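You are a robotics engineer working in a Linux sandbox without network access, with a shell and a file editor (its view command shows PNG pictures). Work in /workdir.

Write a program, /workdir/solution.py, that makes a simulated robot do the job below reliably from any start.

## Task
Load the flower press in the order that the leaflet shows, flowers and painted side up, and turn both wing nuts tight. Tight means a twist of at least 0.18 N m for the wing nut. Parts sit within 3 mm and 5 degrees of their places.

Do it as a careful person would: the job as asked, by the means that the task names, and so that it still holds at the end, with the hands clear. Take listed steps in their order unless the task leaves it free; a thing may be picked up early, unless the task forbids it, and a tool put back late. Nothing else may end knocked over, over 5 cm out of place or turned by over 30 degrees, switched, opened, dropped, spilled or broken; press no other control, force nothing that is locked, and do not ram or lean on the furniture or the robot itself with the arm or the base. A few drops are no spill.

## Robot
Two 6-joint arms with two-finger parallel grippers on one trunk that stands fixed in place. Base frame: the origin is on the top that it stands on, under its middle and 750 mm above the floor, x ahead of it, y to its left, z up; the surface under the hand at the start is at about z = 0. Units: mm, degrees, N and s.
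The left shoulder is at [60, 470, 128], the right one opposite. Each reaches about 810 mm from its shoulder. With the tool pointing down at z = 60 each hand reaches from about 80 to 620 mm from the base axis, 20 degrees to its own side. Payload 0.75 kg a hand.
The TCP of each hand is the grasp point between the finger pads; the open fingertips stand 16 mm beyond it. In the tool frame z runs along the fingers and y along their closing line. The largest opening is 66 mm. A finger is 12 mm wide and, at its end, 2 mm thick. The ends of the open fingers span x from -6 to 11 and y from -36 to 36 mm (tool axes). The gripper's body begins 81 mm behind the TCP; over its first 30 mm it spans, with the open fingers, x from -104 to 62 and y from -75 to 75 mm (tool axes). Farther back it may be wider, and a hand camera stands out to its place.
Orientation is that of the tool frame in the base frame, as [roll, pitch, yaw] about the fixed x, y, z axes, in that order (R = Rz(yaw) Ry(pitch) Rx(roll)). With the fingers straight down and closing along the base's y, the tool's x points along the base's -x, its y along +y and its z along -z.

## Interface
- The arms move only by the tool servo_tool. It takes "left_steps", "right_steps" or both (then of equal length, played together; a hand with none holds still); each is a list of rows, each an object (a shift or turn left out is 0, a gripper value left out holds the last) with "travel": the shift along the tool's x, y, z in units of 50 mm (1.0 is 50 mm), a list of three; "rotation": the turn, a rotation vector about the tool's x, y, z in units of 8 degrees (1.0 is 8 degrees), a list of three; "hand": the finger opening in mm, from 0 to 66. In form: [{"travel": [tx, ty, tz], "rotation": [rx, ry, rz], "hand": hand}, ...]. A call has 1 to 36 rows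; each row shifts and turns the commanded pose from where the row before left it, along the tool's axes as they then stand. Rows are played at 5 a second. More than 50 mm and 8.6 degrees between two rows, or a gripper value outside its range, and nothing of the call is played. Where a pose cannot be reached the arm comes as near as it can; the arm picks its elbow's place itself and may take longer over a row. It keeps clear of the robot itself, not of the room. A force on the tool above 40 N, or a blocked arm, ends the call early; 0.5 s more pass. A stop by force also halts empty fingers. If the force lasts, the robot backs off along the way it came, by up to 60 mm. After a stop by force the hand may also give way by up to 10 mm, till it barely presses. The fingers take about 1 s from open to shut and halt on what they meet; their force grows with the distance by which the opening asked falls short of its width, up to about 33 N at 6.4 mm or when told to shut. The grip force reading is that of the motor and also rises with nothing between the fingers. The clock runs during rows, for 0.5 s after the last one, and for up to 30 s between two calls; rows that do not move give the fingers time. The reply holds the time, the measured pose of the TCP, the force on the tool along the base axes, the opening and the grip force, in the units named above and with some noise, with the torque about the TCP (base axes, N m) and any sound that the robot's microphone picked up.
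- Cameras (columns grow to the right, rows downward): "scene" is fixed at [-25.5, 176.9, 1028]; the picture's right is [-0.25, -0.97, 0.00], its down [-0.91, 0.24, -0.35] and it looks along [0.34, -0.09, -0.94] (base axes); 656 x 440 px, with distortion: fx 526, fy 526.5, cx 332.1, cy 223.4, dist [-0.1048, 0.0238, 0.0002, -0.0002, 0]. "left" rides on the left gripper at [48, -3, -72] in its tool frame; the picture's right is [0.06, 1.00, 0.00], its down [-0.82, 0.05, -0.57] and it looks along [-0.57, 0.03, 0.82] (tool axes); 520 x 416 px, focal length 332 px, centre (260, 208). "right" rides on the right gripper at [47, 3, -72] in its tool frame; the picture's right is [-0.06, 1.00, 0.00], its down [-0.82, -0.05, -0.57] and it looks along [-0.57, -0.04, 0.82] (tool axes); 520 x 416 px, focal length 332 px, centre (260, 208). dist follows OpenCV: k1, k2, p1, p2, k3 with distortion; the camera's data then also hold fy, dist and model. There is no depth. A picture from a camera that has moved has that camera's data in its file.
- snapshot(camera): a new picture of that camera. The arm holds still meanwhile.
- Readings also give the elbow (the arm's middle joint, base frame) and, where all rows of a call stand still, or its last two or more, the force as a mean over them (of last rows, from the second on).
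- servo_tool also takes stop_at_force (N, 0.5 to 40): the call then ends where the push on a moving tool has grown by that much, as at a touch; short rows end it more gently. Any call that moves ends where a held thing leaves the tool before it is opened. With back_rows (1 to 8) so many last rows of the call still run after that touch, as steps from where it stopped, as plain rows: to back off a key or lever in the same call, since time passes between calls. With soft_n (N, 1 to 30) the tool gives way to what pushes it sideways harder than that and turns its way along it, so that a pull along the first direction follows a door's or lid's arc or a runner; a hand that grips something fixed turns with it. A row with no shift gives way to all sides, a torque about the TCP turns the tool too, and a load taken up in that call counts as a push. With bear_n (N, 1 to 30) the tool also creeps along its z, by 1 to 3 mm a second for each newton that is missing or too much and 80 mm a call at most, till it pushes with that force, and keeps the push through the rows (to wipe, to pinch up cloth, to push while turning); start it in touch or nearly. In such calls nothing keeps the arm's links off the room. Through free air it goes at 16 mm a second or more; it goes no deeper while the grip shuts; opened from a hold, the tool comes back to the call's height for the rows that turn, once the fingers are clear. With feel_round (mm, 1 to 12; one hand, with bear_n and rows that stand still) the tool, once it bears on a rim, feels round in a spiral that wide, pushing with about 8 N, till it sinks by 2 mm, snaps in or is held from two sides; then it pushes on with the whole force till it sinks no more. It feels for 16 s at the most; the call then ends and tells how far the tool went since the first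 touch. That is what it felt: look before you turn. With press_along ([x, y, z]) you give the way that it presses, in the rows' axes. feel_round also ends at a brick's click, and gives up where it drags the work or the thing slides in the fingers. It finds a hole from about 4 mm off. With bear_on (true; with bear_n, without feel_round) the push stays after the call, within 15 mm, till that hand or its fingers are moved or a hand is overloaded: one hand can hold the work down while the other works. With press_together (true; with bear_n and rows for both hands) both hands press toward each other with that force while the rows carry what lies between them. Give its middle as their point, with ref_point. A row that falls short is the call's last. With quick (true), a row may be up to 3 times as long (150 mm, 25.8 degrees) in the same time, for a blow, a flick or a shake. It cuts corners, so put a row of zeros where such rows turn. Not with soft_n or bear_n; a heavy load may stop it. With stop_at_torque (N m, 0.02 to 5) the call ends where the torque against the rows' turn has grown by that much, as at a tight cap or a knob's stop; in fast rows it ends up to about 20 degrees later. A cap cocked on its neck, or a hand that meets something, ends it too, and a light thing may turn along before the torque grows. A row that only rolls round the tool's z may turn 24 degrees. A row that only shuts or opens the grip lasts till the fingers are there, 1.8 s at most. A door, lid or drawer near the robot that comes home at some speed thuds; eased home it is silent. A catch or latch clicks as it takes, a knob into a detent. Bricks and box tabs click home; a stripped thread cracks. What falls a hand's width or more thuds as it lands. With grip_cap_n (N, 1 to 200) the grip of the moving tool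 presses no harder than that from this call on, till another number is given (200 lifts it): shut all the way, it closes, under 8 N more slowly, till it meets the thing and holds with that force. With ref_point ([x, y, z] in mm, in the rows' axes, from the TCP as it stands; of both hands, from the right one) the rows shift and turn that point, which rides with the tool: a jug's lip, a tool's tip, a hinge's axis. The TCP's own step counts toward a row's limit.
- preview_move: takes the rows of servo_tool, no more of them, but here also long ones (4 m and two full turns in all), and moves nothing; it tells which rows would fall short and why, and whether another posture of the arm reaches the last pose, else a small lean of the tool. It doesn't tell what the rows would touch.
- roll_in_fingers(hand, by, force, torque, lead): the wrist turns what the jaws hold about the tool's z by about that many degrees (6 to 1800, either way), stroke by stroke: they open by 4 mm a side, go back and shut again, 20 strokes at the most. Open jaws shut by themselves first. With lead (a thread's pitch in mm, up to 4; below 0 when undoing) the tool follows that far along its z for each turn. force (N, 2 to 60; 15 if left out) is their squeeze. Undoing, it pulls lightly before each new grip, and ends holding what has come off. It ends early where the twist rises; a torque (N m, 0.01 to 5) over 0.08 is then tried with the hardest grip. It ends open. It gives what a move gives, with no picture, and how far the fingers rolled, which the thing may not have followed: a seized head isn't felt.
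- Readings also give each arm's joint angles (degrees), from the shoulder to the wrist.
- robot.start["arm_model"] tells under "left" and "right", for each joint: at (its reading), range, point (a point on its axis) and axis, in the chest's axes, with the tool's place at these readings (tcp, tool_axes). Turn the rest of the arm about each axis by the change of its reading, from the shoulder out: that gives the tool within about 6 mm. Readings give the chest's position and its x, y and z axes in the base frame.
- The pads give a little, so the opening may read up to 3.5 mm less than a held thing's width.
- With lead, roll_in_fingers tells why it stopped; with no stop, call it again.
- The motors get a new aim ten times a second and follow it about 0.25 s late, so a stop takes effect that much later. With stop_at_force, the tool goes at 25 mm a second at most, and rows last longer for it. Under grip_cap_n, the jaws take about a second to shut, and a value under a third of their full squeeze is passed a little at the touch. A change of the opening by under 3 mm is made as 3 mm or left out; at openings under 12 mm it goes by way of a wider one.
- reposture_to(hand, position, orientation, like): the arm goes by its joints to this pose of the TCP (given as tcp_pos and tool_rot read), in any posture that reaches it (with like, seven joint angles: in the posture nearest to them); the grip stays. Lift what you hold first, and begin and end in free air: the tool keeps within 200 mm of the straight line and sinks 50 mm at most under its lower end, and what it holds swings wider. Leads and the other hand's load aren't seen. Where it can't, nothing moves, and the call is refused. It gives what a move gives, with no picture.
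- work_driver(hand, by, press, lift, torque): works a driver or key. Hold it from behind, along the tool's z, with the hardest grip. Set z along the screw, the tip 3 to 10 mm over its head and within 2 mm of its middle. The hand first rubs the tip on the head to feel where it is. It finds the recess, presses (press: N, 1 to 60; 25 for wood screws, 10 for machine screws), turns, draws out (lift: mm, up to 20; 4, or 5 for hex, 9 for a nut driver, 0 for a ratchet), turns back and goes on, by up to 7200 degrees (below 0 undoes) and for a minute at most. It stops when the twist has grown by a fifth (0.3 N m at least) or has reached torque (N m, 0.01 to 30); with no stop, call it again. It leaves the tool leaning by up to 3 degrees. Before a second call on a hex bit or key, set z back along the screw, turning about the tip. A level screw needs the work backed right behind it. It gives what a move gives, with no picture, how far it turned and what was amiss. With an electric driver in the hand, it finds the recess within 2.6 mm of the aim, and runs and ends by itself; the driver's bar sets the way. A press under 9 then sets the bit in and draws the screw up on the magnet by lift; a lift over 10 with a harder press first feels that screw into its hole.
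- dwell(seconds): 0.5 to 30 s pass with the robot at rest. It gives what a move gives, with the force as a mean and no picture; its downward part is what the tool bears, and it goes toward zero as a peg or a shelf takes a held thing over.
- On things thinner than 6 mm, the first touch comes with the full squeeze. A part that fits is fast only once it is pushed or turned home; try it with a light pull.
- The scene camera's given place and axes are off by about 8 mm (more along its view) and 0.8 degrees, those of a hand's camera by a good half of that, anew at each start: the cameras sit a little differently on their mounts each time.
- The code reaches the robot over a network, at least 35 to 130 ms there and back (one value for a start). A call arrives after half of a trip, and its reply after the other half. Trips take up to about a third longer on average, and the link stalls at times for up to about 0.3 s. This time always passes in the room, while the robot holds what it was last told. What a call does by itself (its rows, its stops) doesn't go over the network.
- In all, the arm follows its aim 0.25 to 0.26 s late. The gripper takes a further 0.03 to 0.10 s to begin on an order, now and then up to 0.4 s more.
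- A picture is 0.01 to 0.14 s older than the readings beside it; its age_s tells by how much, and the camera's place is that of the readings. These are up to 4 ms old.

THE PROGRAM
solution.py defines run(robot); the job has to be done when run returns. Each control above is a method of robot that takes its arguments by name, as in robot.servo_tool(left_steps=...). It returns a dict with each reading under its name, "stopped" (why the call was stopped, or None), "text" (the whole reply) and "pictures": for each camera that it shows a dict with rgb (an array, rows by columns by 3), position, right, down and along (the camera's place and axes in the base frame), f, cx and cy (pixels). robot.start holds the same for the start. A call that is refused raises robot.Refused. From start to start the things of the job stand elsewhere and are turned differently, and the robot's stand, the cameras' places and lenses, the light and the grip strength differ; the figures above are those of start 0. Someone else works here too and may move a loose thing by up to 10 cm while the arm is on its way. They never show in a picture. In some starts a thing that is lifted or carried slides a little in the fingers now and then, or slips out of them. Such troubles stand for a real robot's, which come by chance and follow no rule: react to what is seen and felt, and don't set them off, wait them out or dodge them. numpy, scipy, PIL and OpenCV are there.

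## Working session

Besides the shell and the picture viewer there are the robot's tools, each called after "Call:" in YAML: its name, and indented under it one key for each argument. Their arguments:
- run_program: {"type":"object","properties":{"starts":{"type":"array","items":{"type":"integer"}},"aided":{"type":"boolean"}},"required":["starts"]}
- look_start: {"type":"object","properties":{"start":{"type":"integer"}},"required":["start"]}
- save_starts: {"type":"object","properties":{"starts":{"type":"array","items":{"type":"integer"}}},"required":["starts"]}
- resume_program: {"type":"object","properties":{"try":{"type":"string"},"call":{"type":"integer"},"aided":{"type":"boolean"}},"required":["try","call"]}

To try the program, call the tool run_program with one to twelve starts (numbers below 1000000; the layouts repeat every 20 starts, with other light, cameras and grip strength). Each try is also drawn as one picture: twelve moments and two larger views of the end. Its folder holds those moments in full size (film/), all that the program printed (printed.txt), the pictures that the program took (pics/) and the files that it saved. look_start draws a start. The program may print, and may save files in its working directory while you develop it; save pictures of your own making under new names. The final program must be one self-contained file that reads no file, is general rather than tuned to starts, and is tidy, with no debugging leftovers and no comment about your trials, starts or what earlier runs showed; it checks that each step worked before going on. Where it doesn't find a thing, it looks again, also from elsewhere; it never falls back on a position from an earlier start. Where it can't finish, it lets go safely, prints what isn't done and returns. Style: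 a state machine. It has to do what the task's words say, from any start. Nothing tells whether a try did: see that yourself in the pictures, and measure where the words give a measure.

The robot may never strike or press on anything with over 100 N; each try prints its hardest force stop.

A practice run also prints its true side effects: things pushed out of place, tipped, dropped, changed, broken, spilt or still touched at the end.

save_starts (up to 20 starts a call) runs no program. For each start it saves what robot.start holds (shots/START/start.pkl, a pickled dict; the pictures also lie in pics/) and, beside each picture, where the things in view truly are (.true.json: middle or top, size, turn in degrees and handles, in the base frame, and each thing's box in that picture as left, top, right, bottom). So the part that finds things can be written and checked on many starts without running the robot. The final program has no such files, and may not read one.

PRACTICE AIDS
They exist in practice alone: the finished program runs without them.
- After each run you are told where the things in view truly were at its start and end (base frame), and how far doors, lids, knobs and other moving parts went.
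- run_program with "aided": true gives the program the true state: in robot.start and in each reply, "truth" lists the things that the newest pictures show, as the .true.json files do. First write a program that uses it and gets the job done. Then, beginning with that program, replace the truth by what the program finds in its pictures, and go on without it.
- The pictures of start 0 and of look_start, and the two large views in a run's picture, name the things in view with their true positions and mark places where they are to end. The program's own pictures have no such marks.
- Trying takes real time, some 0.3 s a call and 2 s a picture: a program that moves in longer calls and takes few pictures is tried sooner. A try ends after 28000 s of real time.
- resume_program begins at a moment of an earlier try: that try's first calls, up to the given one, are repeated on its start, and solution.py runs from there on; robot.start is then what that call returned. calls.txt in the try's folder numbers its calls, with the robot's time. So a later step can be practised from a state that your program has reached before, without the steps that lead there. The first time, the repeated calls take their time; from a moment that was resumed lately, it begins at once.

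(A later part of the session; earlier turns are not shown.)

View /workdir/v/m.png

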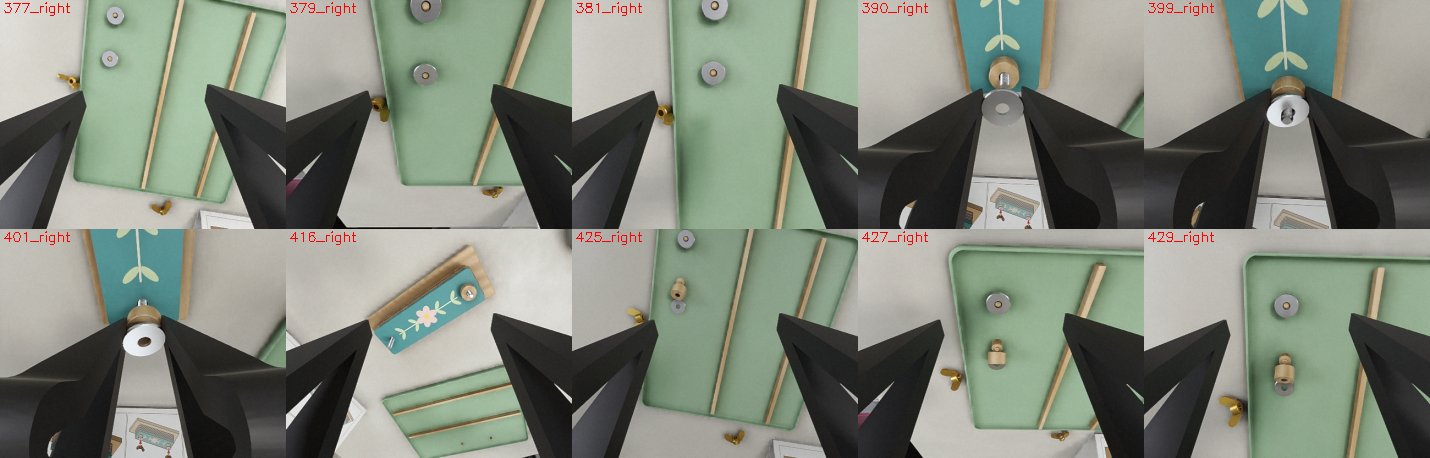

